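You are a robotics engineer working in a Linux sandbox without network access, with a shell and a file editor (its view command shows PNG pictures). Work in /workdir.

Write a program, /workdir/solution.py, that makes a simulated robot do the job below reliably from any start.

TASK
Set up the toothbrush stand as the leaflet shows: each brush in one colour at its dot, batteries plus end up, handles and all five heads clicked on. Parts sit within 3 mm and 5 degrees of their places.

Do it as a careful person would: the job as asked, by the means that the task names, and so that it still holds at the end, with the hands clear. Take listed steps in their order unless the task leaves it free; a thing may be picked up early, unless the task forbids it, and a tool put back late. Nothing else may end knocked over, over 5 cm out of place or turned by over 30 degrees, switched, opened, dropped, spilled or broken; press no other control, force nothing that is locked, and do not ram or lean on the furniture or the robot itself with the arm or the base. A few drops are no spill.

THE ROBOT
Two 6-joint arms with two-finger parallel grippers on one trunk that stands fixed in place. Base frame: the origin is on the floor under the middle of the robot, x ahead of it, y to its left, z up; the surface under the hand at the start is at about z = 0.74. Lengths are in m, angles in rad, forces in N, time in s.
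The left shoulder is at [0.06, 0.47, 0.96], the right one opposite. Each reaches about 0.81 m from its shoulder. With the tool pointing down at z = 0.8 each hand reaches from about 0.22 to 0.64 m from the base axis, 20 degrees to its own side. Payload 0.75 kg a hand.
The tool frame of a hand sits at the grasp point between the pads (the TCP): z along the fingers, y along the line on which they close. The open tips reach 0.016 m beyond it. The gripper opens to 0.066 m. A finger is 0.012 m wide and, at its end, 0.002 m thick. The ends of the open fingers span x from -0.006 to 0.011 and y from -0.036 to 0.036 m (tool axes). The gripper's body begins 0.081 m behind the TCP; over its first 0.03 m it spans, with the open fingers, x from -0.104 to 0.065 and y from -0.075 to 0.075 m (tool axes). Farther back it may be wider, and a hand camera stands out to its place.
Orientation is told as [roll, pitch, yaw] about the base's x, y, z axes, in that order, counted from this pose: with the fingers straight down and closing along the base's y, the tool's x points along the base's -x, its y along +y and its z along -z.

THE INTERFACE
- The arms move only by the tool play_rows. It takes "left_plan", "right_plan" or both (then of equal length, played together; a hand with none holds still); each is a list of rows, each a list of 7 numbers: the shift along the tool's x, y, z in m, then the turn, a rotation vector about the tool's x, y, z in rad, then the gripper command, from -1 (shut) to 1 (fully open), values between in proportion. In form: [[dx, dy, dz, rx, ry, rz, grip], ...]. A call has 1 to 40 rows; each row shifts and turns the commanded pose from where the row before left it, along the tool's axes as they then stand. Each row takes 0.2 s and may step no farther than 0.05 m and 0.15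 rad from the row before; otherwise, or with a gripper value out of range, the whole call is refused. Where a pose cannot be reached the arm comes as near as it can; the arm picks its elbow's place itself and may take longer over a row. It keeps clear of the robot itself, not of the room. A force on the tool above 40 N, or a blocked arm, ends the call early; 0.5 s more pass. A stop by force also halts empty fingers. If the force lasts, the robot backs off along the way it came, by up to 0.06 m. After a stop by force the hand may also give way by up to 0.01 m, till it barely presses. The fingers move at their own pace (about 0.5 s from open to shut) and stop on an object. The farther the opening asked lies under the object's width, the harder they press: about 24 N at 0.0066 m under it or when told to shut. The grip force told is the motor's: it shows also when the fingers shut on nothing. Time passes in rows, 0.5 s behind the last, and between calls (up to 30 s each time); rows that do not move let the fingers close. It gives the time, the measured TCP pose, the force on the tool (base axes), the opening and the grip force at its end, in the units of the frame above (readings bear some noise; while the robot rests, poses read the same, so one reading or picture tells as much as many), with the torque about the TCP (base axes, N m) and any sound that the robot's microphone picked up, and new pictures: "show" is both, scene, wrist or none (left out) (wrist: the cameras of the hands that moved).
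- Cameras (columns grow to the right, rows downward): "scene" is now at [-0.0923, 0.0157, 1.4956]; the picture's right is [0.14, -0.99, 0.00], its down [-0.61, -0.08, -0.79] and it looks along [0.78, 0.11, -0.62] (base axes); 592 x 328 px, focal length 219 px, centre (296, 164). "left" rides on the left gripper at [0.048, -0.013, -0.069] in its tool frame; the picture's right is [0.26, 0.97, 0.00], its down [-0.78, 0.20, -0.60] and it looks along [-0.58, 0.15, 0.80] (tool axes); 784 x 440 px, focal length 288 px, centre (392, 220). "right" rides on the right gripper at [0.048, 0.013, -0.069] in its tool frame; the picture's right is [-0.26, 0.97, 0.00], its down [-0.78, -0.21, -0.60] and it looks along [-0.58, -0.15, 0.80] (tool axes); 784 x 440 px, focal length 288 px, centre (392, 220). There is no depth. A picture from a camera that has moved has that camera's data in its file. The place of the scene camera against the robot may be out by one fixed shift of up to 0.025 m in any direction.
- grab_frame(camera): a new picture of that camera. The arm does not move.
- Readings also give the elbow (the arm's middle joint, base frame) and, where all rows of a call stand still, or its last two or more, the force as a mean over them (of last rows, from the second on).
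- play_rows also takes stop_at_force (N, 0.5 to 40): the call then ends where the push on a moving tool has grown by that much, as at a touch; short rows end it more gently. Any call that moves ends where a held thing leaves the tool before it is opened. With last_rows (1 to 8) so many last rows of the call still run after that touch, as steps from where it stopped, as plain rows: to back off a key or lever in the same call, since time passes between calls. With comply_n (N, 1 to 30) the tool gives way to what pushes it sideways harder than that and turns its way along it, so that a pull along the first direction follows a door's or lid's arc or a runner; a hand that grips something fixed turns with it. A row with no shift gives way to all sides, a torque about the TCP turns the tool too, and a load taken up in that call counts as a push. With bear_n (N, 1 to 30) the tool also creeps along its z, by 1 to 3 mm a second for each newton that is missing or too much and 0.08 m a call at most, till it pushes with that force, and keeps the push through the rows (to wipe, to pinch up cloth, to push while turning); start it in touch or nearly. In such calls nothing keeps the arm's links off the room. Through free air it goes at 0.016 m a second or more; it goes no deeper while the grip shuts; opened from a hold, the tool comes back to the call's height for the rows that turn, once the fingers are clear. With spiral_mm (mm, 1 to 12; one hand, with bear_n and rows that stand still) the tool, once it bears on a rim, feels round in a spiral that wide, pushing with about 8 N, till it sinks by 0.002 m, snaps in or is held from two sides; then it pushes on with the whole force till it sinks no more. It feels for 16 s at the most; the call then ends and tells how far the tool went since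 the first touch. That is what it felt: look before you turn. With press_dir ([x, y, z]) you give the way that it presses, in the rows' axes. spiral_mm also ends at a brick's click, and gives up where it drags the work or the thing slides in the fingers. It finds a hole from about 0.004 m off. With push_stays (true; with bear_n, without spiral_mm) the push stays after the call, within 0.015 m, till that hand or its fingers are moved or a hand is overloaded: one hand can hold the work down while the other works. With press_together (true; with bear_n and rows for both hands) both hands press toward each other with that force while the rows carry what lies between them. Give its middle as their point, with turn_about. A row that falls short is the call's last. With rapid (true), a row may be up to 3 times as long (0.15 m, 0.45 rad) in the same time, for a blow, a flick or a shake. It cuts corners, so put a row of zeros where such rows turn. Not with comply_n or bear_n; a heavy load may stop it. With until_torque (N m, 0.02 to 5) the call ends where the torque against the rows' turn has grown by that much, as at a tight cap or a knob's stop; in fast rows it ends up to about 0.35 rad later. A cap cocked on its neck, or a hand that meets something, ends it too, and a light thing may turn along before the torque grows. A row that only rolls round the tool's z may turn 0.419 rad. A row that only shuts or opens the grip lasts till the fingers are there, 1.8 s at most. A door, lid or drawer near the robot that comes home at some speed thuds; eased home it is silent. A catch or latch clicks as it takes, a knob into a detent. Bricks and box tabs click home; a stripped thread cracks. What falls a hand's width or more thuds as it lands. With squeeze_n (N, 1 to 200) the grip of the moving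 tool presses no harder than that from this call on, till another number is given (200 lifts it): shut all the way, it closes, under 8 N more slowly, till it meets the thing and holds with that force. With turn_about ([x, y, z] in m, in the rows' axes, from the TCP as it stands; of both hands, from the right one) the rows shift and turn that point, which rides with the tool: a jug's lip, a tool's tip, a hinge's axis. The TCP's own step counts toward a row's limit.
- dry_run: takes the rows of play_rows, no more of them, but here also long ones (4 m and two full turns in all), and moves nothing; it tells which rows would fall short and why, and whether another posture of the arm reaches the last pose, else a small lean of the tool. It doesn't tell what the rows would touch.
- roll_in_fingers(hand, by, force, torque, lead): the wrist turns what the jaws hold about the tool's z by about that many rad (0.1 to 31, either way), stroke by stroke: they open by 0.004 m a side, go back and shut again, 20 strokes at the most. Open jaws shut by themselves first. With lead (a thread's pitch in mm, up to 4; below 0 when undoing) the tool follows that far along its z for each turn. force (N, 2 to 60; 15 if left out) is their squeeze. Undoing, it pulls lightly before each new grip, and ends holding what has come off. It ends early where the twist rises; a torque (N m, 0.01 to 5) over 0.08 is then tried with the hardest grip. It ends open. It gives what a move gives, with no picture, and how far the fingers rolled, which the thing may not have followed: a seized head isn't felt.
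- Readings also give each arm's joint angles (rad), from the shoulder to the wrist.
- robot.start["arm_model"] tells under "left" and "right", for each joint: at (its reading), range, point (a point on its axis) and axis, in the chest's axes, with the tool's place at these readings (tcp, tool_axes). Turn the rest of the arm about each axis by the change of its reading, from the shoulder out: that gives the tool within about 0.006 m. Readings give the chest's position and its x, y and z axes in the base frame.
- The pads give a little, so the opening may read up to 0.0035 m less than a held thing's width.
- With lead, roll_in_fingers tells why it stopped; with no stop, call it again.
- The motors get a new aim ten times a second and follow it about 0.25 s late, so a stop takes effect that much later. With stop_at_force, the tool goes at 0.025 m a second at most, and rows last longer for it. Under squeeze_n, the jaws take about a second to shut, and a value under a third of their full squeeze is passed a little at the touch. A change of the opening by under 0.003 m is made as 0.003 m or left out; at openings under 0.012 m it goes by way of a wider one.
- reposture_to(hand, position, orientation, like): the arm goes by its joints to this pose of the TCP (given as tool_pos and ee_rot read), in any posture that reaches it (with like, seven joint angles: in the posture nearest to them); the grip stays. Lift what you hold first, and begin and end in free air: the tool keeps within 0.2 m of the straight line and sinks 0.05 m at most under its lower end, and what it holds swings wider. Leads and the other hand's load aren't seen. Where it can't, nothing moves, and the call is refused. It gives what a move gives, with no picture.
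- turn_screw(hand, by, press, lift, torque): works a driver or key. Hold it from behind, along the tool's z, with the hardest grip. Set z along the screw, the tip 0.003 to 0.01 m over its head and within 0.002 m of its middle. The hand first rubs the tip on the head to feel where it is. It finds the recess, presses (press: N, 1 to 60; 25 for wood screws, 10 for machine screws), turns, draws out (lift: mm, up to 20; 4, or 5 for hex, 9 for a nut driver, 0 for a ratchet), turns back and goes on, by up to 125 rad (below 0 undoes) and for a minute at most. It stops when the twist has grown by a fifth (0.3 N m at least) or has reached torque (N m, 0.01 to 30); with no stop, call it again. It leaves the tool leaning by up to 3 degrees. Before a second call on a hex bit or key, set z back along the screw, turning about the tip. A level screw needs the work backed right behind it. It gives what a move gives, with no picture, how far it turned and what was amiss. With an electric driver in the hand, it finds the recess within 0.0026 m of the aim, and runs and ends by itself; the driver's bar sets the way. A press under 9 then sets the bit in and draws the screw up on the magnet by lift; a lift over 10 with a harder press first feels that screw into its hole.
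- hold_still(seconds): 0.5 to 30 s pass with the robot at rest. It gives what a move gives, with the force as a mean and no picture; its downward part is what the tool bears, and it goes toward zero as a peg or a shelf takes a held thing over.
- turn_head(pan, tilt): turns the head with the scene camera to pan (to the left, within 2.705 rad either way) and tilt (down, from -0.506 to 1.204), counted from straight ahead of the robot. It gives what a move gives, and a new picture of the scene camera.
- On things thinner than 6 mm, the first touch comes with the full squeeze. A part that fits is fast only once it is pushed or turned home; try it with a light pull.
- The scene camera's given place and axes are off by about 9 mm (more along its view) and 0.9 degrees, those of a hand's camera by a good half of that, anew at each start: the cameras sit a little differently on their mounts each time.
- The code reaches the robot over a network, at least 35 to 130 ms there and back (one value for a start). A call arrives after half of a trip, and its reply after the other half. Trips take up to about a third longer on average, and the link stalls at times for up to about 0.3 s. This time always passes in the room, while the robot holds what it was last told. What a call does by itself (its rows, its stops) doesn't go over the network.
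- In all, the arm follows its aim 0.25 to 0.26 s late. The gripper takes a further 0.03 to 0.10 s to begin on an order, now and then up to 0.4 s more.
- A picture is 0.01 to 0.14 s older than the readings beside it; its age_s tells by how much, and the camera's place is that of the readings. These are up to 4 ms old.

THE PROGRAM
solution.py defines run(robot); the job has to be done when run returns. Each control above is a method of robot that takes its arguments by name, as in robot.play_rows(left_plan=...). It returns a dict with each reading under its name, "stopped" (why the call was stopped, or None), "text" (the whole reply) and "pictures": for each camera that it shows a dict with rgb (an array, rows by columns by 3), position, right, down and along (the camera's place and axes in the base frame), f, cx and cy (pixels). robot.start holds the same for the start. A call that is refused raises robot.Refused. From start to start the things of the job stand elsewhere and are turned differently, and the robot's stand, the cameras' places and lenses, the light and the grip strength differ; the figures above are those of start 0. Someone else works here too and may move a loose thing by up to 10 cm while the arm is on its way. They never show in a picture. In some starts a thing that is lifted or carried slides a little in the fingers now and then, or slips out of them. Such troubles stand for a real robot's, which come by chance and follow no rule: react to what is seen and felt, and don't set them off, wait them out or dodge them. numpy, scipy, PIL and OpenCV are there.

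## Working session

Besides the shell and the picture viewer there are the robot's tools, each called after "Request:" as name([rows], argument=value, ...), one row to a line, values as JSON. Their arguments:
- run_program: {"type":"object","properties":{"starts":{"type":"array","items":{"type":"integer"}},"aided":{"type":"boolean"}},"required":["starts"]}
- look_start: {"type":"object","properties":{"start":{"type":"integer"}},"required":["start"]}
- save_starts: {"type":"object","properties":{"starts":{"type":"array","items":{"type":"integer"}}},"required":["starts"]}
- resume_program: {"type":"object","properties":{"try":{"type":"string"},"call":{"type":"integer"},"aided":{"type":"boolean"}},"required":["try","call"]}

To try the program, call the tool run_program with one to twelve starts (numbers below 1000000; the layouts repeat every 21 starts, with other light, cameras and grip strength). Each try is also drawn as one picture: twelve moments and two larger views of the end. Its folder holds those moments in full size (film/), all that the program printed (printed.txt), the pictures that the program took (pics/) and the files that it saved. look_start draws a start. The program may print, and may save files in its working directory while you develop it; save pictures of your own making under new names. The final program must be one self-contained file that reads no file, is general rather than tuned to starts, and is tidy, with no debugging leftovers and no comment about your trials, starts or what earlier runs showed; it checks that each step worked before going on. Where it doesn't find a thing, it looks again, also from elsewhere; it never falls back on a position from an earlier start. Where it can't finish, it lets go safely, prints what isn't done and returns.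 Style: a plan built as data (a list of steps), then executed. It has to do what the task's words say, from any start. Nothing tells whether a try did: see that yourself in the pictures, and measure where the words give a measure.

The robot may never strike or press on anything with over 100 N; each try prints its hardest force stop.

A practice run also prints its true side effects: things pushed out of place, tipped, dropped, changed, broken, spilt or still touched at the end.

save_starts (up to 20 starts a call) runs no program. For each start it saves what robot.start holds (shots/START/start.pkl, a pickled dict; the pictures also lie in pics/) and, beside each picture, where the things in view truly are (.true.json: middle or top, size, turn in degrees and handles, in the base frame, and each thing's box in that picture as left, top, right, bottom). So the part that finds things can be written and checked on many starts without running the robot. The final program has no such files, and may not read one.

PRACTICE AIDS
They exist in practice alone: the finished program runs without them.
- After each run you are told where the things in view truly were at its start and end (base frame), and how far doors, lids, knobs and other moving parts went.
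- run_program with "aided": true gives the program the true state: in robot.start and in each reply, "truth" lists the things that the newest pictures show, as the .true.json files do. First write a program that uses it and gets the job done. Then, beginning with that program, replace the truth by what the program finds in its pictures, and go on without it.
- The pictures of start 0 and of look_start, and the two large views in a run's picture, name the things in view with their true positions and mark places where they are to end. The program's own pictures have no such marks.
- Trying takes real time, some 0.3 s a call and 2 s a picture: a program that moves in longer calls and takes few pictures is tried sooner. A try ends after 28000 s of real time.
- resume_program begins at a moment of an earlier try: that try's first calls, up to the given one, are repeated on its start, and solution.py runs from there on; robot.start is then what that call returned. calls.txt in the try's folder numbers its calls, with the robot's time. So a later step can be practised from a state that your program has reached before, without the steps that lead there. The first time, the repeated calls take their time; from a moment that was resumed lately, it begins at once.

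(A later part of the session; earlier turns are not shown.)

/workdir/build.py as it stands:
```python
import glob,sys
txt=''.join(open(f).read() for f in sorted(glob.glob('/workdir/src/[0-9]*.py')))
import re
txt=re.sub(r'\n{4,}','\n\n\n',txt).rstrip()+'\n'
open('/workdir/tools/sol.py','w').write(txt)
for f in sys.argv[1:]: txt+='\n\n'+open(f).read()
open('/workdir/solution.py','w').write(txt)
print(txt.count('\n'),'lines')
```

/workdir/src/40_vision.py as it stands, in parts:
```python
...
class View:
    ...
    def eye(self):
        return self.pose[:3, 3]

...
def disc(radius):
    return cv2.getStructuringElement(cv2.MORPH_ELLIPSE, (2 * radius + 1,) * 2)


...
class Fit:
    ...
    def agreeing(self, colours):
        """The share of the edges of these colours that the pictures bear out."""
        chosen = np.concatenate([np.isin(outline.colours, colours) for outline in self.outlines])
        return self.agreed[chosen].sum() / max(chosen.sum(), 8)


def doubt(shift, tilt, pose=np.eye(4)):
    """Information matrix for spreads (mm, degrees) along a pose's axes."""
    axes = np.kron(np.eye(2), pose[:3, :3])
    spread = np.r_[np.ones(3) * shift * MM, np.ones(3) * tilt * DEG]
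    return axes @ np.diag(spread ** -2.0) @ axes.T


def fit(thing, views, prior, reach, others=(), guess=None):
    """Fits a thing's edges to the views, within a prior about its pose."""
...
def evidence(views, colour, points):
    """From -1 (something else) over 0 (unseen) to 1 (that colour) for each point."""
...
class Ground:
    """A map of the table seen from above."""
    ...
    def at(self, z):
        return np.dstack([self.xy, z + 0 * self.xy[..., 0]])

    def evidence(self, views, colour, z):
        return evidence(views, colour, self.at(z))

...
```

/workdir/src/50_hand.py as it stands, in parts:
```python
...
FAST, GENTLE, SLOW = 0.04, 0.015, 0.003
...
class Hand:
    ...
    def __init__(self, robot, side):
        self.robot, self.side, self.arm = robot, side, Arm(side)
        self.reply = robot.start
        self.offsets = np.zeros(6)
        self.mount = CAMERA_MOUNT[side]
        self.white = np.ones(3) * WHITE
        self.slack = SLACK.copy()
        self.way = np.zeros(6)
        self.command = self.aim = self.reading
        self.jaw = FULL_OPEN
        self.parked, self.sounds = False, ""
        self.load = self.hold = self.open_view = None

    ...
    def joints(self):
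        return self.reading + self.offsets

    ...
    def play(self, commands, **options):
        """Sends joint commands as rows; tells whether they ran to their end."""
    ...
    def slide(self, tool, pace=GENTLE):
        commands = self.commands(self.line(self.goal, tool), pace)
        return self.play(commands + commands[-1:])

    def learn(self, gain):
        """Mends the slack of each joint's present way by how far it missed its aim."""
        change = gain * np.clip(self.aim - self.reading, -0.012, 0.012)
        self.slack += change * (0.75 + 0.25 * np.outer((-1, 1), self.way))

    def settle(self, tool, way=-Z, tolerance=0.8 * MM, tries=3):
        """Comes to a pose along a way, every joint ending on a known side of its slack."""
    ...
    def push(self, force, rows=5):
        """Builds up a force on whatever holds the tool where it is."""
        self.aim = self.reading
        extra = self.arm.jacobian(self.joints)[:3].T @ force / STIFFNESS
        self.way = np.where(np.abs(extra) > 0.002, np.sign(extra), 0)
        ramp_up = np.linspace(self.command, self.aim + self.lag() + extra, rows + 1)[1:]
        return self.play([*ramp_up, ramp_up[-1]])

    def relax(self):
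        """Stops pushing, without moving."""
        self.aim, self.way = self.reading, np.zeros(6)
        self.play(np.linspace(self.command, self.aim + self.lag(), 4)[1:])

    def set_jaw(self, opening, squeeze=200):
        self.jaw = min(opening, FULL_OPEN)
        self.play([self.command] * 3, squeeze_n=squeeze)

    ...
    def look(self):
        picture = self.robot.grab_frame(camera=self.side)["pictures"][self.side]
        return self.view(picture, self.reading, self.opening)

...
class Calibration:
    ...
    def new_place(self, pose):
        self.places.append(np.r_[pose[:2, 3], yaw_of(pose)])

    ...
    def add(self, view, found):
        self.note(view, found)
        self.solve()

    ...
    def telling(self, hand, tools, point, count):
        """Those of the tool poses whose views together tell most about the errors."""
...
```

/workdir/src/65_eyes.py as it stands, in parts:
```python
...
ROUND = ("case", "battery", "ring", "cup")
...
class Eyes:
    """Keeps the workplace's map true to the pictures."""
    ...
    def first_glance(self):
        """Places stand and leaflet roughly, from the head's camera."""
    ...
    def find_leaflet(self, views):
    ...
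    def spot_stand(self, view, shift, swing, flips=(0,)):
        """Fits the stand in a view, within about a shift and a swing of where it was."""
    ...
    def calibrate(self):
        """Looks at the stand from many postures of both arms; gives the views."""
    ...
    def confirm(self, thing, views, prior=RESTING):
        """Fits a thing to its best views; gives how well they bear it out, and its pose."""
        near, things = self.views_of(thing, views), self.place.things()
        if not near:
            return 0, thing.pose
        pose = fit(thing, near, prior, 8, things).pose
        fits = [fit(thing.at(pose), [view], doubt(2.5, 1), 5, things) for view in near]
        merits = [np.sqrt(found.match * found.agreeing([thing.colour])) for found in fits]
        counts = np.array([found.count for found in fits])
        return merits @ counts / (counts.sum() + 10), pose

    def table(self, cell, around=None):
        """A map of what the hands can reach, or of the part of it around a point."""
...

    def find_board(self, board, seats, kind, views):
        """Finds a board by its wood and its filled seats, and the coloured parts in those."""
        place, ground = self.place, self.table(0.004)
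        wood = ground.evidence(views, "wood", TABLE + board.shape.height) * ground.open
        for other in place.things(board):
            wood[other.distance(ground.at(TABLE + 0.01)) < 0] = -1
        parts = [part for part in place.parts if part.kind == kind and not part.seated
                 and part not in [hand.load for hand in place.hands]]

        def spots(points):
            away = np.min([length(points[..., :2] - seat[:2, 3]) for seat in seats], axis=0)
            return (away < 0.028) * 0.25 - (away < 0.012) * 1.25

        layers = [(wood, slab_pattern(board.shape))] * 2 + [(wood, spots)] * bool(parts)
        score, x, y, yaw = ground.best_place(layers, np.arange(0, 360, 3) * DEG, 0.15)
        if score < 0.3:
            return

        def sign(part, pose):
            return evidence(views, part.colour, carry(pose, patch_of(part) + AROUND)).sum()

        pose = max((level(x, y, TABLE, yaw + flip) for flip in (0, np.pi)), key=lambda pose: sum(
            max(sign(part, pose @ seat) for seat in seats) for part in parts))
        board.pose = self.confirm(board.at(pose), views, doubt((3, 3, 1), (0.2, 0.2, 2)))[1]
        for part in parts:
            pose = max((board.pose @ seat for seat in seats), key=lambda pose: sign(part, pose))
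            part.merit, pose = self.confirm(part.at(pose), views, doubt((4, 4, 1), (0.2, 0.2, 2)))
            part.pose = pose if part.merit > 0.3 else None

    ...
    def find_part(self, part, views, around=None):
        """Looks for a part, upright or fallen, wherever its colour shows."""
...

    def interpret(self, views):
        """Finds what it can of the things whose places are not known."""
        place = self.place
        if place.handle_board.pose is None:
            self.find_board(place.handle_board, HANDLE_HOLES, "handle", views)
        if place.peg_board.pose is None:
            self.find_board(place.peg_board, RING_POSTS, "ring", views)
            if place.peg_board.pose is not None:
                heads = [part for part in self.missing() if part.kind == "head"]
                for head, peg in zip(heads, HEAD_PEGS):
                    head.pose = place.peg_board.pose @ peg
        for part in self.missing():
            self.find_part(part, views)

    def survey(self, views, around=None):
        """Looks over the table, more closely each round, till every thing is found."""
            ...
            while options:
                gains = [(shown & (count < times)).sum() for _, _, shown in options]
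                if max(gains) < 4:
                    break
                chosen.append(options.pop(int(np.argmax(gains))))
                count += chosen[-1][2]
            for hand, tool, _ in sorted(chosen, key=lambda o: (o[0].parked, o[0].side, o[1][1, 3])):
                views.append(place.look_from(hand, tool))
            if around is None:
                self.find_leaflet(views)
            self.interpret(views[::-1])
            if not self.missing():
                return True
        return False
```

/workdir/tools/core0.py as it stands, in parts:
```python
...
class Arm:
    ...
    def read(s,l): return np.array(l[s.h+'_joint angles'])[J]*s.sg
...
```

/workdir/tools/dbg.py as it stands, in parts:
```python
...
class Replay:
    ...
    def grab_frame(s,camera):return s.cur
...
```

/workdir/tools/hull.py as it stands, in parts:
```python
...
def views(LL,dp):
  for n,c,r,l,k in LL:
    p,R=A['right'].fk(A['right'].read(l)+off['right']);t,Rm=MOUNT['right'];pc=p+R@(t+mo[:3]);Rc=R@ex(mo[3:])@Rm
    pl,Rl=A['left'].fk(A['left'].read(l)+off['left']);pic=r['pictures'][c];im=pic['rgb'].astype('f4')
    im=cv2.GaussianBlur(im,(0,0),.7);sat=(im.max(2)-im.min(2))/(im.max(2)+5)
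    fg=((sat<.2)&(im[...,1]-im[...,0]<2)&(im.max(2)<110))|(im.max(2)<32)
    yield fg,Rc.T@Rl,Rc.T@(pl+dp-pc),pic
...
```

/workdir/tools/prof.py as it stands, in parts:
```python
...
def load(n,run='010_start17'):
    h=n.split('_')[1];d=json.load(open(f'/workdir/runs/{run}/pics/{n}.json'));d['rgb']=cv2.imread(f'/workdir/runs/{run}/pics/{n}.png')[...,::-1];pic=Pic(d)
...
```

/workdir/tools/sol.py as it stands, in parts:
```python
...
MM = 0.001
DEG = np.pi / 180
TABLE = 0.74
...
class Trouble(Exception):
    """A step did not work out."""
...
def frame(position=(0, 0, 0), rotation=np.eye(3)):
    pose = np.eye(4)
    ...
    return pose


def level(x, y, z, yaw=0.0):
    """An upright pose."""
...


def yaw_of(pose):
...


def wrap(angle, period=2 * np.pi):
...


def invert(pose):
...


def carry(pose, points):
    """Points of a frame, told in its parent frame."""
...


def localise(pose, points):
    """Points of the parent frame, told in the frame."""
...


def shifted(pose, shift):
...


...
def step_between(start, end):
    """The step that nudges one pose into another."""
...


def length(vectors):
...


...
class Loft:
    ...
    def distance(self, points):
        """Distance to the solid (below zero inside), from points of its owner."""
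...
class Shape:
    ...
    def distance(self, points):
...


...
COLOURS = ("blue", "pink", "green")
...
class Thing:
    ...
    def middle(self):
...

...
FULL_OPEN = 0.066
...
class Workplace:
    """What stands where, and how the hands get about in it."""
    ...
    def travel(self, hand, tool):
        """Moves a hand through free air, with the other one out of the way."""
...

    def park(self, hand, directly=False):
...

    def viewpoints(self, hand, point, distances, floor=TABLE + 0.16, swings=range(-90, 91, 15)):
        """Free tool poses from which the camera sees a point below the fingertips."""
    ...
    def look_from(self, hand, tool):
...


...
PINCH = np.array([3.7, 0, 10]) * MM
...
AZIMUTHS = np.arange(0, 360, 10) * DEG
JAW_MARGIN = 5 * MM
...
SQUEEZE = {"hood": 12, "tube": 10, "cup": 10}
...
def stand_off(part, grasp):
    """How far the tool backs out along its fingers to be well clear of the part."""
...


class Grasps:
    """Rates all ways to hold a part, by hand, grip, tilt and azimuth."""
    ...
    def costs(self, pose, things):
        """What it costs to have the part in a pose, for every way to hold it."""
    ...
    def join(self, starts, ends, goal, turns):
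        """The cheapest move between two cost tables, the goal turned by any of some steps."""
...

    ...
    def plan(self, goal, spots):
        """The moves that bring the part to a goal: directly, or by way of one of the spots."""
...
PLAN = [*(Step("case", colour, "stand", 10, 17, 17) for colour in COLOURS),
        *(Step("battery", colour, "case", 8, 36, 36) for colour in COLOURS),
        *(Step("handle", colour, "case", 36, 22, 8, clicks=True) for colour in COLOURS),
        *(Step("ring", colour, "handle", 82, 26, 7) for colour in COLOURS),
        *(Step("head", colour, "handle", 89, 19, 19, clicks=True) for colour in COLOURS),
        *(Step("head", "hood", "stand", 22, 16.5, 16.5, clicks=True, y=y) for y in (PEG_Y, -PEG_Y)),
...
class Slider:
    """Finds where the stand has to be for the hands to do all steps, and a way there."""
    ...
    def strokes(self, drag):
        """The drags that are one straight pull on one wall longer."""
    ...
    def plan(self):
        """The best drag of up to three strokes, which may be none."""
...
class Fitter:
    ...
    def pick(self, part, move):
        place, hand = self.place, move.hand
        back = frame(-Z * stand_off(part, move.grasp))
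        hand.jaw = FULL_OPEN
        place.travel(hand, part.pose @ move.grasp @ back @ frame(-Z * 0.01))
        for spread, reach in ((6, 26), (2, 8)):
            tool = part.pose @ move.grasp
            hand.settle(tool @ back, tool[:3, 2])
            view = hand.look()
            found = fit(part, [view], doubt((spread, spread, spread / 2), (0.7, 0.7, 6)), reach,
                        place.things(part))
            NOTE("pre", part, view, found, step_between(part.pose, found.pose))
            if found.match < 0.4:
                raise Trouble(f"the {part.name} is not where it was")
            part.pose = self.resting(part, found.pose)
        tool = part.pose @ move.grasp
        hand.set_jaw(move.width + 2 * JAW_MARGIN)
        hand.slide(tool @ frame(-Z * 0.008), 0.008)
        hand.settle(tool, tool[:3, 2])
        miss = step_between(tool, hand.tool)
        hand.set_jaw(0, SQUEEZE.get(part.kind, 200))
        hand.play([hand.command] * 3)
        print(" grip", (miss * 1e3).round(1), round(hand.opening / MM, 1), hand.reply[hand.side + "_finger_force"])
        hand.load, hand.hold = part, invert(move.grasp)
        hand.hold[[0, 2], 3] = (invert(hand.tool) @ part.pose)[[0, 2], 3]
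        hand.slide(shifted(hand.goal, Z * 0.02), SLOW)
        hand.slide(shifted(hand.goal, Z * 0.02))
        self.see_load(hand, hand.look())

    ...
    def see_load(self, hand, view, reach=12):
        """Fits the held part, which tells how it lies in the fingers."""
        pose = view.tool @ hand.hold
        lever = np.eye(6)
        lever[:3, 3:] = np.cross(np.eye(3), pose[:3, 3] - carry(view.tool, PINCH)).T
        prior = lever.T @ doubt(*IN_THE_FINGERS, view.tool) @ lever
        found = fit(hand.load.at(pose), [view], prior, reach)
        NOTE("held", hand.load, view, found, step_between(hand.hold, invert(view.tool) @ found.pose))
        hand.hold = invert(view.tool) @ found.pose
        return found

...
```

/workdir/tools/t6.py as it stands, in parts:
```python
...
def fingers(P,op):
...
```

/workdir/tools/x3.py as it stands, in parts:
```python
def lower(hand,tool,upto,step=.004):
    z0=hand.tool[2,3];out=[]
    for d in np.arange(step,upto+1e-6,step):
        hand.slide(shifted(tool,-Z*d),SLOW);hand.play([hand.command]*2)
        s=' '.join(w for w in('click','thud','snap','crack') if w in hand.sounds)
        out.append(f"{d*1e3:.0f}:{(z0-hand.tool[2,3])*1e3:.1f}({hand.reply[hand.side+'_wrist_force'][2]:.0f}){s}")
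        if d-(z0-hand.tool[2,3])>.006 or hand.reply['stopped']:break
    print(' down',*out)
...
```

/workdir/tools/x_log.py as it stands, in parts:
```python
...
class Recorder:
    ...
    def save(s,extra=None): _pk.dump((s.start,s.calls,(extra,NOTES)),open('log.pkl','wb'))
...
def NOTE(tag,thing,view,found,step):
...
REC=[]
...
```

```bash
cd /workdir/src; cat > 80_work.py <<'E'


# ------------------------------------------------------------ handling parts

IN_THE_FINGERS = ((2, 1, 2.5), (1.2, 4, 1.5))
HOVER = 4 * MM
STALLED = 4.5 * MM


class Lost(Trouble):
    """A part is not where the map has it."""

    def __init__(self, part, where):
        super().__init__(f"the {part.name} is not where it was")
        self.part, self.where = part, where


def steadied(prior, pose, axis, spread):
    """A prior that also holds the turn about one of a pose's axes to a spread (degrees)."""
    return prior + np.outer(*[np.r_[0, 0, 0, pose[:3, axis]] / (spread * DEG)] * 2)


class Fitter:
    """The skills of one pick and one placement."""

    def __init__(self, place, eyes):
        self.place, self.eyes = place, eyes

    def sight(self, part, view, spread):
        """Puts a part on the map where a close view shows it."""
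        others = self.place.things(part)
        board = next((thing for thing in others if thing.kind == "board"
                      and thing.distance(part.pose[:3, 3]) < 0.01), None)
        if board and part.upright:
            found = fit(board, [view], doubt(spread, (0.4, 0.4, 1.5)), 3 * spread, others + [part])
            NOTE("board", board, view, found, step_between(board.pose, found.pose))
            if found.match > 0.5:
                change = found.pose @ invert(board.pose)
                part.pose = change @ part.pose
                yaw = yaw_of(part.pose) + wrap(yaw_of(found.pose) - yaw_of(part.pose), np.pi / 2)
                part.pose = level(*part.pose[:3, 3], yaw)
                others = [change_of.at(change @ change_of.pose) for change_of in others]
                spread = 2
        prior = doubt((spread, spread, spread / 2), (0.7, 0.7, 0.2 if board else 6)
                      if part.upright else 4)
        found = fit(part, [view], prior, 4 * spread, others)
        NOTE("pre", part, view, found, step_between(part.pose, found.pose))
        if found.merit(part) < 0.33 or found.count < 15:
            raise Lost(part, part.middle)
        if part.upright:
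            straight = level(0, 0, 0, yaw_of(part.pose if part.kind in ROUND else found.pose))
            part.pose = shifted(straight, part.at(found.pose).middle - part.at(straight).middle)
        else:
            part.pose = found.pose

    def pick(self, part, move):
        place, hand = self.place, move.hand
        back = frame(-Z * stand_off(part, move.grasp))
        hand.jaw = FULL_OPEN
        place.travel(hand, part.pose @ move.grasp @ back @ frame(-Z * 0.01))
        for spread in (6, 2):
            tool, expected = part.pose @ move.grasp, part.middle
            hand.settle(tool @ back, tool[:3, 2], tries=1)
            self.sight(part, hand.look(), spread)
            if length(part.middle - expected) < 2.5 * MM:
                break
        tool = part.pose @ move.grasp
        hand.set_jaw(move.width + 2 * JAW_MARGIN)
        hand.slide(tool @ frame(-Z * 0.01), 0.008)
        hand.settle(tool, tool[:3, 2], MM)
        hold = invert(hand.tool) @ part.pose
        hand.set_jaw(0, SQUEEZE.get(part.kind, 200))
        print(" grip", (step_between(tool, hand.tool) * 1e3).round(1), round(hand.opening / MM, 1), hand.reply[hand.side + "_finger_force"])
        hand.load, hand.hold = part, shifted(hold, -Y * hold[1, 3])
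        hand.grip = hand.hold
        hand.slide(shifted(hand.goal, Z * 0.02), SLOW)
        hand.slide(shifted(hand.goal, Z * 0.02))
        self.see_load(hand, hand.look(), 14)

    def see_load(self, hand, view, reach):
        """Fits the held part, which tells how it lies in the fingers."""
        part, pose = hand.load, view.tool @ hand.grip
        lever = np.eye(6)
        lever[:3, 3:] = np.cross(np.eye(3), pose[:3, 3] - carry(view.tool, PINCH)).T
        prior = lever.T @ doubt(*IN_THE_FINGERS, view.tool) @ lever
        if part.kind in ("handle", "head"):
            prior = steadied(prior, pose, 2, 0.1)
        found = fit(part.at(pose), [view], prior, reach, guess=view.tool @ hand.hold)
        NOTE("held", part, view, found, step_between(hand.hold, invert(view.tool) @ found.pose))
        if hand.opening < 3 * MM or found.merit(part) < 0.2:
            hand.load = None
            raise Lost(part, view.tool[:3, 3])
        hand.hold = invert(view.tool) @ found.pose

    def see_base(self, view, base, spread, more):
        """Where the stand or a part on it is, as a view has it."""
        place = self.place
        stand = place.stand.at(self.drift @ place.stand.pose)
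        others = [thing.at(self.drift @ thing.pose) for thing in place.things(place.stand)]
        found = fit(stand, [view], doubt(spread, 0.4), 4 * spread, others + more)
        NOTE("stand", stand, view, found, step_between(stand.pose, found.pose))
        self.drift = found.pose @ invert(place.stand.pose)
        pose = self.drift @ base.pose
        if base is not place.stand:
            others = [thing.at(self.drift @ thing.pose) for thing in place.things(base)]
            found = fit(base.at(pose), [view], doubt((1, 1, 0.4), (0.7, 0.7, 0.1)), 8, others + more)
            NOTE("base", base, view, found, step_between(pose, found.pose))
            pose = found.pose
        return pose

    def aim(self, hand, base, seat, spread):
        """Looks, and gives the tool's pose that has the held part in its seat."""
        view = hand.look()
        self.see_load(hand, view, 2 * spread + 2)
        held = hand.load.at(view.tool @ hand.hold)
        target = self.see_base(view, base, spread, [held]) @ seat
        if held.kind in ROUND:
            target = target @ level(0, 0, 0, yaw_of(invert(target) @ held.pose))
        miss = step_between(held.pose, target)
        print(" miss", (miss[:3] / MM).round(2), (miss[3:] / DEG).round(1))
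        return target @ invert(hand.hold), miss

    def lower(self, hand, home, height, stride, steer):
        """Goes down a tool pose's upright line to a height; false if it stalls."""
        while hand.goal[2, 3] > home[2, 3] + height + 0.1 * MM:
            next_height = max(height, hand.goal[2, 3] - home[2, 3] - stride)
            ran = hand.slide(shifted(home, Z * next_height), SLOW)
            behind = hand.tool[2, 3] - hand.goal[2, 3]
            print(f"   {next_height / MM:.0f}:{(hand.tool[2, 3] - home[2, 3]) / MM:.1f}({hand.reply[hand.side + '_wrist_force'][2]:.0f})", ((hand.tool - home)[:2, 3] / MM).round(1), end="")
            if not ran or behind > STALLED:
                return False
            if steer:
                hand.learn(0.5)
        return True

    def insert(self, hand, base, step, goal):
        """Steers the held part over its seat and takes it down into it."""
        seat, depth, entry = invert(base.pose) @ goal, step.depth * MM, step.entry * MM
        home, self.drift = goal @ invert(hand.hold), np.eye(4)
        self.place.travel(hand, shifted(home, Z * (depth + 0.02)))
        for attempt in range(5):
            hand.settle(shifted(home, Z * (depth + HOVER + 0.006 * (attempt == 0))),
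                        tolerance=(0.5 if attempt else 2) * MM, tries=5)
            before = home
            home, miss = self.aim(hand, base, seat, 2 if attempt else 5)
            change = step_between(before, home)
            if attempt and length(change[:2]) < 0.6 * MM and length(change[3:]) < 1.5 * DEG:
                break
        if depth > entry:
            self.lower(hand, home, entry + HOVER, max(0.005, (depth - entry) / 4), True)
            home, miss = self.aim(hand, base, seat, 1.5)
        self.lower(hand, home, entry, 0.003, True)
        self.lower(hand, home, -0.006, 0.004, False)
        print()
        height = hand.tool[2, 3] - home[2, 3]
        hand.sounds = ""
        for force in (8, 14, 20, 26, 30) if step.clicks or height > 2 * MM else ():
            hand.push(-Z * force)
            print("   push", force, round((hand.tool[2, 3] - home[2, 3]) / MM, 1), hand.reply[hand.side + "_wrist_force"], hand.sounds, hand.reply["stopped"])
            if "snap" in hand.sounds or hand.reply["stopped"]:
                break
        hand.relax()
        self.aim(hand, base, seat, 1.5)

    def set_down(self, hand, goal):
        home = goal @ invert(hand.hold)
        self.place.travel(hand, shifted(home, Z * 0.025))
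        self.see_load(hand, hand.look(), 12)
        home = goal @ invert(hand.hold)
        hand.settle(shifted(home, Z * 0.008), tolerance=2 * MM)
        self.lower(hand, home, -0.01, 0.002, False)
        print()
        hand.relax()

    def release(self, hand, width):
        part, back = hand.load, frame(-Z * stand_off(hand.load, invert(hand.hold)))
        part.pose = hand.tool @ hand.hold
        hand.set_jaw(width + 2 * JAW_MARGIN)
        hand.load = None
        hand.slide(hand.goal @ back, 0.008)


class Job:
    """Carries out the plan."""

    def __init__(self, robot):
        self.place = Workplace(robot)
        self.eyes = Eyes(self.place)
        self.fitter = Fitter(self.place, self.eyes)
        self.tops = {}

    def spots(self, part, avoid=()):
        """Poses on free parts of the table where a part can wait."""
        place, ground = self.place, self.eyes.table(0.02)
        points = ground.at(TABLE)[ground.open & self.eyes.on_table(ground)]
        things = [*place.things(part), *avoid]
        room = np.min([length(points[:, None, :2] - thing.middle[:2])[:, 0]
                       - thing.shape.high[:2].max() if thing in place.parts
                       else thing.distance(points + Z * 0.005) for thing in things], axis=0)
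        reach = np.array([length(points[:, :2] - hand.arm.shoulder[:2]) for hand in place.hands])
        spots, room = [], room - part.shape.high[:2].max()
        for away in (reach.max(0), *np.maximum(np.abs(reach - 0.42), 0.08)):
            merit = np.where(room > 0.025, np.minimum(room, 0.1) - away, -np.inf)
            for _ in range(3):
                if merit.max() > -np.inf:
                    spots.append(level(*points[merit.argmax()]))
                    merit[length(points - spots[-1][:3, 3]) < 0.08] = -np.inf
        return spots

    def carry_out(self, part, move):
        self.fitter.pick(part, move)
        self.fitter.set_down(move.hand, move.goal)
        self.fitter.release(move.hand, move.width)
        part.pose = level(*part.pose[:3, 3], yaw_of(part.pose))

    def put_aside(self, part, avoid):
        grasps, things = Grasps(self.place, part), self.place.things(part)
        starts = grasps.costs(part.pose, things)
        move = min((grasps.join(starts, grasps.costs(spot, things), spot, range(len(AZIMUTHS)))
                    for spot in self.spots(part, avoid)), key=lambda move: move.cost)
        if move.cost == np.inf:
            raise Trouble(f"the {part.name} cannot be moved out of the way")
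        self.carry_out(part, move)

    def slide_stand(self):
        place, slider = self.place, Slider(self.place)
        for _ in range(8):
            drag = slider.plan()
            print("drag", round(slider.cost, 1), drag.end / [1, 1, DEG], [(s[0][:2], len(s[1])) for s in drag.strokes], [t.name for t in drag.swept])
            if not drag.strokes:
                return
            lane = [place.stand.at(pose) for _, poses in drag.strokes for pose in poses]
            for part in drag.swept:
                self.put_aside(part, lane)
            wall, poses = drag.strokes[0]
            _, hand, grasp = slider.hold(drag.strokes[0], place.things(place.stand))
            hand.jaw = wall[3] * MM + 2 * JAW_MARGIN
            place.travel(hand, shifted(poses[0] @ grasp, Z * 0.03))
            self.fitter.drift = np.eye(4)
            hand.settle(shifted(poses[0] @ grasp, Z * 0.02), tries=1)
            tool = self.fitter.see_base(hand.look(), place.stand, 5, []) @ grasp
            hand.settle(shifted(tool, Z * 0.012))
            hand.slide(tool, SLOW)
            hand.set_jaw(0)
            print(" pinch", hand.opening, (hand.tool - tool)[:3, 3] * 1e3)
            path = [hand.arm.joints(shifted(pose @ grasp, tool[:3, 3] - (poses[0] @ grasp)[:3, 3]))
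                    for pose in poses[1:]]
            commands = hand.commands(path, 0.006)
            hand.play(commands + commands[-1:] * 2)
            print(" dragged", hand.opening, step_between(hand.goal, hand.tool) * 1e3, hand.reply[hand.side + "_wrist_force"], hand.reply["stopped"])
            hand.relax()
            hand.set_jaw(wall[3] * MM + JAW_MARGIN)
            end = hand.tool @ invert(grasp)
            hand.slide(shifted(hand.goal, Z * 0.04), 0.008)
            place.stand.pose = level(*end[:2, 3], TABLE, yaw_of(end))
            print(" planned", poses[-1][:2, 3], yaw_of(poses[-1]) / DEG)
            self.eyes.refind_stand()
            print(" found", place.stand.pose[:2, 3], yaw_of(place.stand.pose) / DEG)

    def do(self, step):
        place, fitter = self.place, self.fitter
        base = self.tops.get((step.base, step.socket), place.stand)
        goal = base.pose @ step.seat
        parts = [part for part in place.parts if part.kind == step.kind and not part.seated
                 and (part.colour not in COLOURS or part.colour == step.socket)]
        plans = [(Grasps(place, part).plan(goal, []), part) for part in parts]
        moves, part = min(plans, key=lambda plan: plan[0][0].cost)
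        if moves[0].cost > 4:
            moves = Grasps(place, part).plan(goal, self.spots(part))
        print("STEP", step.kind, step.socket, [(m.hand.side, round(m.cost, 1), round(np.degrees(np.arccos(-m.grasp[2, 2]))), m.width) for m in moves])
        move = moves[0]
        if sum(move.cost for move in moves) == np.inf:
            raise Trouble(f"no way to bring the {part.name} to its place")
        if len(moves) > 1:
            self.carry_out(part, move)
            return False
        fitter.pick(part, move)
        fitter.insert(move.hand, base, step, move.goal)
        fitter.release(move.hand, move.width)
        part.pose, part.seated = goal, True
        self.tops[step.kind, step.socket] = part
        TRUTH(move.hand, part, place.stand)
        return True

    def keep_at(self, action, *arguments):
        for _ in range(6):
            try:
                if action(*arguments) is not False:
                    return
            except Lost as lost:
                print("LOST", lost)
                self.eyes.search(lost.part, lost.where)
        raise Trouble("gave up")

    def run(self):
        for hand in self.place.hands:
            self.place.park(hand, directly=True)
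        self.eyes.first_glance()
        print(self.eyes.survey(self.eyes.calibrate()))
        self.keep_at(self.slide_stand)
        for step in PLAN:
            self.keep_at(self.do, step)
        for hand in self.place.hands:
            self.place.park(hand)
E
python - <<'E'
s=open('40_vision.py').read()
s=s.replace('''        return self.agreed[chosen].sum() / max(chosen.sum(), 8)
''','''        return self.agreed[chosen].sum() / max(chosen.sum(), 8)

    def merit(self, thing):
        return np.sqrt(self.match * self.agreeing([thing.colour]))
''')
open('40_vision.py','w').write(s)
s=open('65_eyes.py').read()
s=s.replace("[np.sqrt(found.match * found.agreeing([thing.colour])) for found in fits]","[found.merit(thing) for found in fits]")
s=s.replace("    def interpret(self, views):","    def interpret(self, views, around):").replace("            self.find_part(part, views)\n","            self.find_part(part, views, around)\n").replace("self.interpret(views[::-1])","self.interpret(views[::-1], around)")
s=s.replace('''            if around is None:
                self.find_leaflet(views)
''','''            if around is None:
                self.find_leaflet(views)
                self.chart_table(views)
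''')
s=s.replace('''    def find_board(''','''    def chart_table(self, views):
        """Notes the rectangle of the table's top."""
        ground = Ground((0.1, 0.7), (-0.9, 0.95), 0.01)
        top = ground.evidence(views, "table", TABLE) > 0.3
        top = cv2.morphologyEx(top.astype(np.uint8), cv2.MORPH_OPEN, disc(2))
        _, labels, stats, _ = cv2.connectedComponentsWithStats(
            cv2.morphologyEx(top, cv2.MORPH_CLOSE, disc(3)))
        top = labels == 1 + stats[1:, 4].argmax()
        self.table_top = cv2.convexHull(ground.xy[top].astype(np.float32))

    def on_table(self, ground):
        return np.array([[cv2.pointPolygonTest(self.table_top, point, True) > 0.05
                          for point in row] for row in ground.xy.tolist()])

    def refind_stand(self):
        """Finds the stand after it was slid, with both cameras."""
        place, calibration, fresh = self.place, self.calibration, True
        for hand in sorted(place.hands, key=lambda hand: hand.parked):
            tools = place.viewpoints(hand, place.stand.middle, (0.22, 0.27))
            for tool in calibration.telling(hand, tools, place.stand.middle, 2):
                view = place.look_from(hand, tool)
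                found = self.spot_stand(view, 0.05, (30 if fresh else 6) * DEG)
                if found:
                    if fresh:
                        calibration.new_place(found.pose)
                    calibration.add(view, found)
                    place.stand.pose, fresh = calibration.place, False
        if fresh:
            raise Trouble("the stand was not found")

    def search(self, part, where):
        part.pose = None
        if not (self.survey([], where) or self.survey([])):
            raise Trouble(f"the {part.name} was not found")

    def find_board(''')
open('65_eyes.py','w').write(s)
s=open('50_hand.py').read()
s=s.replace('''        self.play([self.command] * 3, squeeze_n=squeeze)''','''        self.play([self.command] * (3 if opening else 6), squeeze_n=squeeze)''').replace("self.load = self.hold = self.open_view","self.load = self.grip = self.hold = self.open_view")
open('50_hand.py','w').write(s)
E
cd ..; cat >> tools/x_log.py <<'E'
def TRUTH(hand,part,stand):
    r=REC[0].grab_frame(camera=hand.side);T=r.get('truth') or []
    st=[t for t in T if 'stand' in t['name']]
    if not st:return
    S=level(*st[0]['centre'][:2],TABLE,st[0]['yaw']*DEG);want=localise(stand.pose,part.middle)
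    c=[t for t in T if part.kind in t['name'] and 'board' not in t['name'] and (part.kind!='battery' or t['name']=='battery')]
    if not c:return
    t=min(c,key=lambda t:length(localise(S,np.array(t['centre']))-want))
    print('TRUE',t['name'],((localise(S,np.array(t['centre']))-want)*1e3).round(1),'yaw',wrap(t['yaw']-st[0]['yaw'],360),'tilt',t['tilt'],'stand',st[0]['centre'][:2],st[0]['yaw'])
E
cat > tools/x5.py <<'E'
def run(robot):
    robot=Recorder(robot);np.set_printoptions(precision=2,suppress=True,linewidth=190);job=Job(robot)
    try:job.run()
    finally:robot.save([(t.name,t.pose) for t in job.place.things()])
E
python build.py tools/x_log.py tools/x5.py
```

```text
2079 lines
```

Request:
run_program(starts=[11,13], aided=true)

```text
start 11: the program crashed; ended at 553 s after 345 calls; force stops 0; side effects: none; picture: runs/017_start11/film.png
truly, at the start (base frame, m): toothbrush stand middle [0.408, -0.005, 0.759], turned -128.0 degrees; blue battery case middle [0.426, 0.327, 0.762], turned 10.0 degrees; battery middle [0.59, 0.171, 0.765], turned -175.0 degrees; blue marker ring middle [0.393, -0.358, 0.764], turned 90.0 degrees; pink battery case middle [0.654, 0.172, 0.762], turned 133.0 degrees; battery middle [0.653, 0.064, 0.765], turned 36.0 degrees; pink marker ring middle [0.393, -0.246, 0.764], turned 90.0 degrees; green battery case middle [0.421, 0.283, 0.762], turned -91.0 degrees; battery middle [0.716, 0.217, 0.765], turned 52.0 degrees; green marker ring middle [0.393, -0.302, 0.764], turned 90.0 degrees; dust hood middle [0.587, -0.286, 0.782], turned 108.0 degrees; rinsing cup middle [0.638, 0.004, 0.781], turned 95.0 degrees; toothpaste tube middle [0.66, -0.21, 0.801], turned -22.0 degrees; blue brush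 handle middle [0.633, 0.282, 0.8], turned -73.0 degrees; pink brush handle middle [0.601, 0.39, 0.8], turned -73.0 degrees; green brush handle middle [0.617, 0.336, 0.8], turned -73.0 degrees
truly, at the end (base frame, m): toothbrush stand middle [0.408, -0.005, 0.759], turned -128.0 degrees; blue battery case middle [0.31, 0.182, 0.753], turned -150.0 degrees; battery middle [0.59, 0.171, 0.765], turned -175.0 degrees; blue marker ring middle [0.393, -0.358, 0.764], turned 90.0 degrees; pink battery case middle [0.654, 0.172, 0.762], turned 133.0 degrees; battery middle [0.653, 0.064, 0.765], turned 36.0 degrees; pink marker ring middle [0.393, -0.246, 0.764], turned 90.0 degrees; green battery case middle [0.421, 0.283, 0.762], turned -91.0 degrees; battery middle [0.716, 0.217, 0.765], turned 52.0 degrees; green marker ring middle [0.393, -0.302, 0.764], turned 90.0 degrees; dust hood middle [0.587, -0.286, 0.782], turned 108.0 degrees; rinsing cup middle [0.638, 0.004, 0.781], turned 95.0 degrees; toothpaste tube middle [0.66, -0.21, 0.801], turned -22.0 degrees; blue brush handle middle [0.633, 0.282, 0.8], turned -73.0 degrees; pink brush handle middle [0.601, 0.39, 0.8], turned -73.0 degrees; green brush handle middle [0.617, 0.336, 0.8], turned -73.0 degrees
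False
drag -0.3 [   0.4    -0.   -127.33] [] []
STEP case blue [('left', np.float64(0.5), 8, 0.026000000000000002)]
  pre blue case m0.92 n98 [ 0.9  0.5 -0.8] [ 0.9 -0.1 -0. ]
 grip [ 0.5 -0.3  0.1 -2.7 -4.3 -2.1] 24.4 30.1
  held blue case m0.77 n83 [-0.4  0.5  0.4] [-0.3 -0.3  0.1]
  held blue case m0.28 n88 [-0.7 -0.1  1.5] [ 0.5  0.8 -0.1]
  stand stand m0.49 n256 [ 4.4 -0.1 -3. ] [-0.6  0.8 -0.3]
 miss [  3.13   1.73 -30.7 ] [-1.1  0.5  0. ]
  held blue case m0.29 n86 [-0.1  0.   0.4] [0.  0.3 0. ]
  stand stand m0.50 n244 [-0.3 -0.3  0.1] [-0.1 -0.  -0. ]
 miss [ -0.26  -0.23 -20.88] [-0.2 -0.   0. ]
   18:18.1(4) [0.5 0.4]   17:18.0(8) [ 0.7 -0.5]   13:17.8(12) [ 1.6 -1.4]
   push 8 17.6 [-0.9, -0.3, 12.9]  None
   push 14 17.3 [2.6, -3.4, 22.2]  None
   push 20 16.6 [1.2, -2.7, 29.3]  None
   push 26 13.3 [0.9, -0.7, 31.0]  None
   push 30 2.5 [8.0, -6.6, 30.9]  None
  held blue case m0.02 n64 [ 1.5 -0.3 -2.2] [-0.1 -1.2  0. ]
LOST the blue case is not where it was
Traceback (most recent call last):
  File "solution.py", line 2029, in keep_at
    if action(*arguments) is not False:
       ~~~~~~^^^^^^^^^^^^
  File "solution.py", line 2019, in do
    fitter.insert(move.hand, base, step, move.goal)
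    ~~~~~~~~~~~~~^^^^^^^^^^^^^^^^^^^^^^^^^^^^^^^^^^
  File "solution.py", line 1904, in insert
    self.aim(hand, base, seat, 1.5)
    ~~~~~~~~^^^^^^^^^^^^^^^^^^^^^^^
  File "solution.py", line 1855, in aim
    self.see_load(hand, view, 2 * spread + 2)
    ~~~~~~~~~~~~~^^^^^^^^^^^^^^^^^^^^^^^^^^^^
  File "solution.py", line 1833, in see_load
    raise Lost(part, view.tool[:3, 3])
<run_path>.Lost: the blue case is not where it was

During handling of the above exception, another exception occurred:

Traceback (most recent call last):
  File "solution.py", line 2078, in run
    try:job.run()
        ~~~~~~~^^
  File "solution.py", line 2043, in run
    self.keep_at(self.do, step)
    ~~~~~~~~~~~~^^^^^^^^^^^^^^^
  File "solution.py", line 2033, in keep_at
    self.eyes.search(lost.part, lost.where)
    ~~~~~~~~~~~~~~~~^^^^^^^^^^^^^^^^^^^^^^^
  File "solution.py", line 1274, in search
    raise Trouble(f"the {part.name} was not found")
<run_path>.Trouble: the blue case was not found

start 13: the program crashed; ended at 998 s after 590 calls; force stops 0; side effects: none; picture: runs/017_start13/film.png
truly, at the start (base frame, m): toothbrush stand middle [0.522, 0.109, 0.759], turned -4.0 degrees; blue battery case middle [0.718, 0.239, 0.762], turned -1.0 degrees; battery middle [0.595, 0.25, 0.765], turned 149.0 degrees; blue marker ring middle [0.601, -0.221, 0.764], turned 120.0 degrees; pink battery case middle [0.666, 0.416, 0.762], turned -49.0 degrees; battery middle [0.621, 0.29, 0.765], turned -92.0 degrees; pink marker ring middle [0.546, -0.124, 0.764], turned 120.0 degrees; green battery case middle [0.419, 0.287, 0.762], turned 165.0 degrees; battery middle [0.301, 0.266, 0.765], turned 74.0 degrees; green marker ring middle [0.573, -0.172,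 0.764], turned 120.0 degrees; dust hood middle [0.467, -0.419, 0.782], turned -17.0 degrees; rinsing cup middle [0.365, -0.101, 0.781], turned -29.0 degrees; toothpaste tube middle [0.436, -0.18, 0.801], turned 66.0 degrees; blue brush handle middle [0.589, 0.393, 0.8], turned -92.0 degrees; pink brush handle middle [0.592, 0.505, 0.8], turned -92.0 degrees; green brush handle middle [0.591, 0.449, 0.8], turned -92.0 degrees
truly, at the end (base frame, m): toothbrush stand middle [0.429, 0.075, 0.759], turned 8.0 degrees; blue battery case middle [0.33, 0.062, 0.772], turned -4.0 degrees; blue marker ring middle [0.331, 0.062, 0.872], turned -65.0 degrees; pink battery case middle [0.385, 0.069, 0.772], turned -42.0 degrees; pink marker ring middle [0.542, -0.123, 0.764], turned 118.0 degrees; green battery case middle [0.439, 0.076, 0.772], turned 168.0 degrees; green marker ring middle [0.568, -0.172, 0.764], turned 117.0 degrees; dust hood middle [0.467, -0.419, 0.782], turned -17.0 degrees; rinsing cup middle [0.365, -0.101, 0.781], turned -29.0 degrees; toothpaste tube middle [0.436, -0.18, 0.801], turned 66.0 degrees; blue brush handle middle [0.33, 0.062, 0.84], turned 7.0 degrees; pink brush handle middle [0.385, 0.069, 0.84], turned 6.0 degrees; green brush handle middle [0.439, 0.076, 0.84], turned 7.0 degrees; brush head middle [0.58, -0.077, 0.788], turned -62.0 degrees; brush head middle [0.599, -0.112, 0.788], turned -62.0 degrees; brush head middle [0.618, -0.147, 0.788], turned -62.0 degrees
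6)]
  pre blue ring m1.00 n53 [ 0.5 -1.2  1.2] [ 0.   0.1 -0. ]
 grip [ 1.1  1.7  0.8  6.1 -0.8 -2.1] 20.2 30.9
  held blue ring m0.97 n36 [ 0.6 -0.4 -0.4] [-0.1  0.9  0. ]
  held blue ring m0.93 n39 [-0.4  0.1  0.6] [ 0.  -1.8 -0. ]
  stand stand m0.75 n179 [ 0.4  0.4 -1.3] [ 0.3  0.  -0. ]
  base blue handle m0.49 n159 [-0.4  0.5 -0.2] [-0.4  0.1 -0. ]
 miss [  0.77   0.85 -37.12] [-1.5  0.7 -0. ]
  held blue ring m0.97 n39 [ 0.1 -0.  -0.3] [-0.1  0.4  0. ]
  stand stand m0.99 n120 [0.2 0.5 0.6] [-0.  -0.1  0.1]
  base blue handle m0.50 n166 [-0.3  0.4 -0.2] [-0.2 -0.  -0. ]
 miss [ -0.07  -0.06 -31.26] [ 0.4 -0.3  0. ]
   25:22.1(0) [0.5 0. ]   20:15.4(1) [ 0.2 -1.3]   15:15.6(2) [ 0.7 -0.2]   11:12.3(1) [ 0.2 -0.3]  held blue ring m0.95 n38 [-0. -0.  0.] [ 0.1  0.2 -0. ]
  stand stand m0.78 n179 [-0.1 -0.2 -0.1] [-0.   0.  -0.1]
  base blue handle m0.53 n170 [-0.3  0.4  0.1] [-0.4  0.  -0. ]
 miss [ -0.13   0.5  -11.96] [-0.1  0.2 -0. ]
   8:6.2(-0) [-1.5 -0.2]   7:6.0(0) [-1.7 -0.1]   3:3.8(1) [-1.   0.4]   -1:1.4(1) [-0.5  1.5]   -5:-0.8(6) [0.4 2.8]   -6:-0.9(7) [0.5 2.7]
  held blue ring m0.79 n38 [ 0.1 -0.  -0.2] [ 0.   0.6 -0. ]
  stand stand m0.99 n111 [ 0.1 -0.4 -0.2] [-0.1 -0.  -0. ]
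  base blue handle m0.57 n211 [-0.1  1.2  0. ] [-0.8  0.2 -0. ]
 miss [-0.06 -0.02  0.22] [-0.1 -0.4  0. ]
TRUE blue marker ring [1.1 0.8 0. ] yaw -73.0 tilt 0 stand [0.429, 0.075] 8.0
STEP ring pink [('right', np.float64(0.2), 24, 0.0216)]
  board peg board m0.77 n89 [-1.5  1.3 -3.7] [-0.1 -0.  -2.6]
  pre pink ring m0.76 n53 [-2.7 -4.   2.6] [-0.  -0.3 -0. ]
  board peg board m0.73 n87 [-1.   1.2 -3.6] [-0.2  0.1 -2.6]
  pre pink ring m0.21 n50 [ 0.9 -1.4  0.1] [0. 0. 0.]
LOST the pink ring is not where it was
STEP ring pink [('left', np.float64(inf), 45, 0.0216)]
Traceback (most recent call last):
  File "solution.py", line 2078, in run
    try:job.run()
        ~~~~~~~^^
  File "solution.py", line 2043, in run
    self.keep_at(self.do, step)
    ~~~~~~~~~~~~^^^^^^^^^^^^^^^
  File "solution.py", line 2029, in keep_at
    if action(*arguments) is not False:
       ~~~~~~^^^^^^^^^^^^
  File "solution.py", line 2014, in do
    raise Trouble(f"no way to bring the {part.name} to its place")
<run_path>.Trouble: no way to bring the pink ring to its place
```

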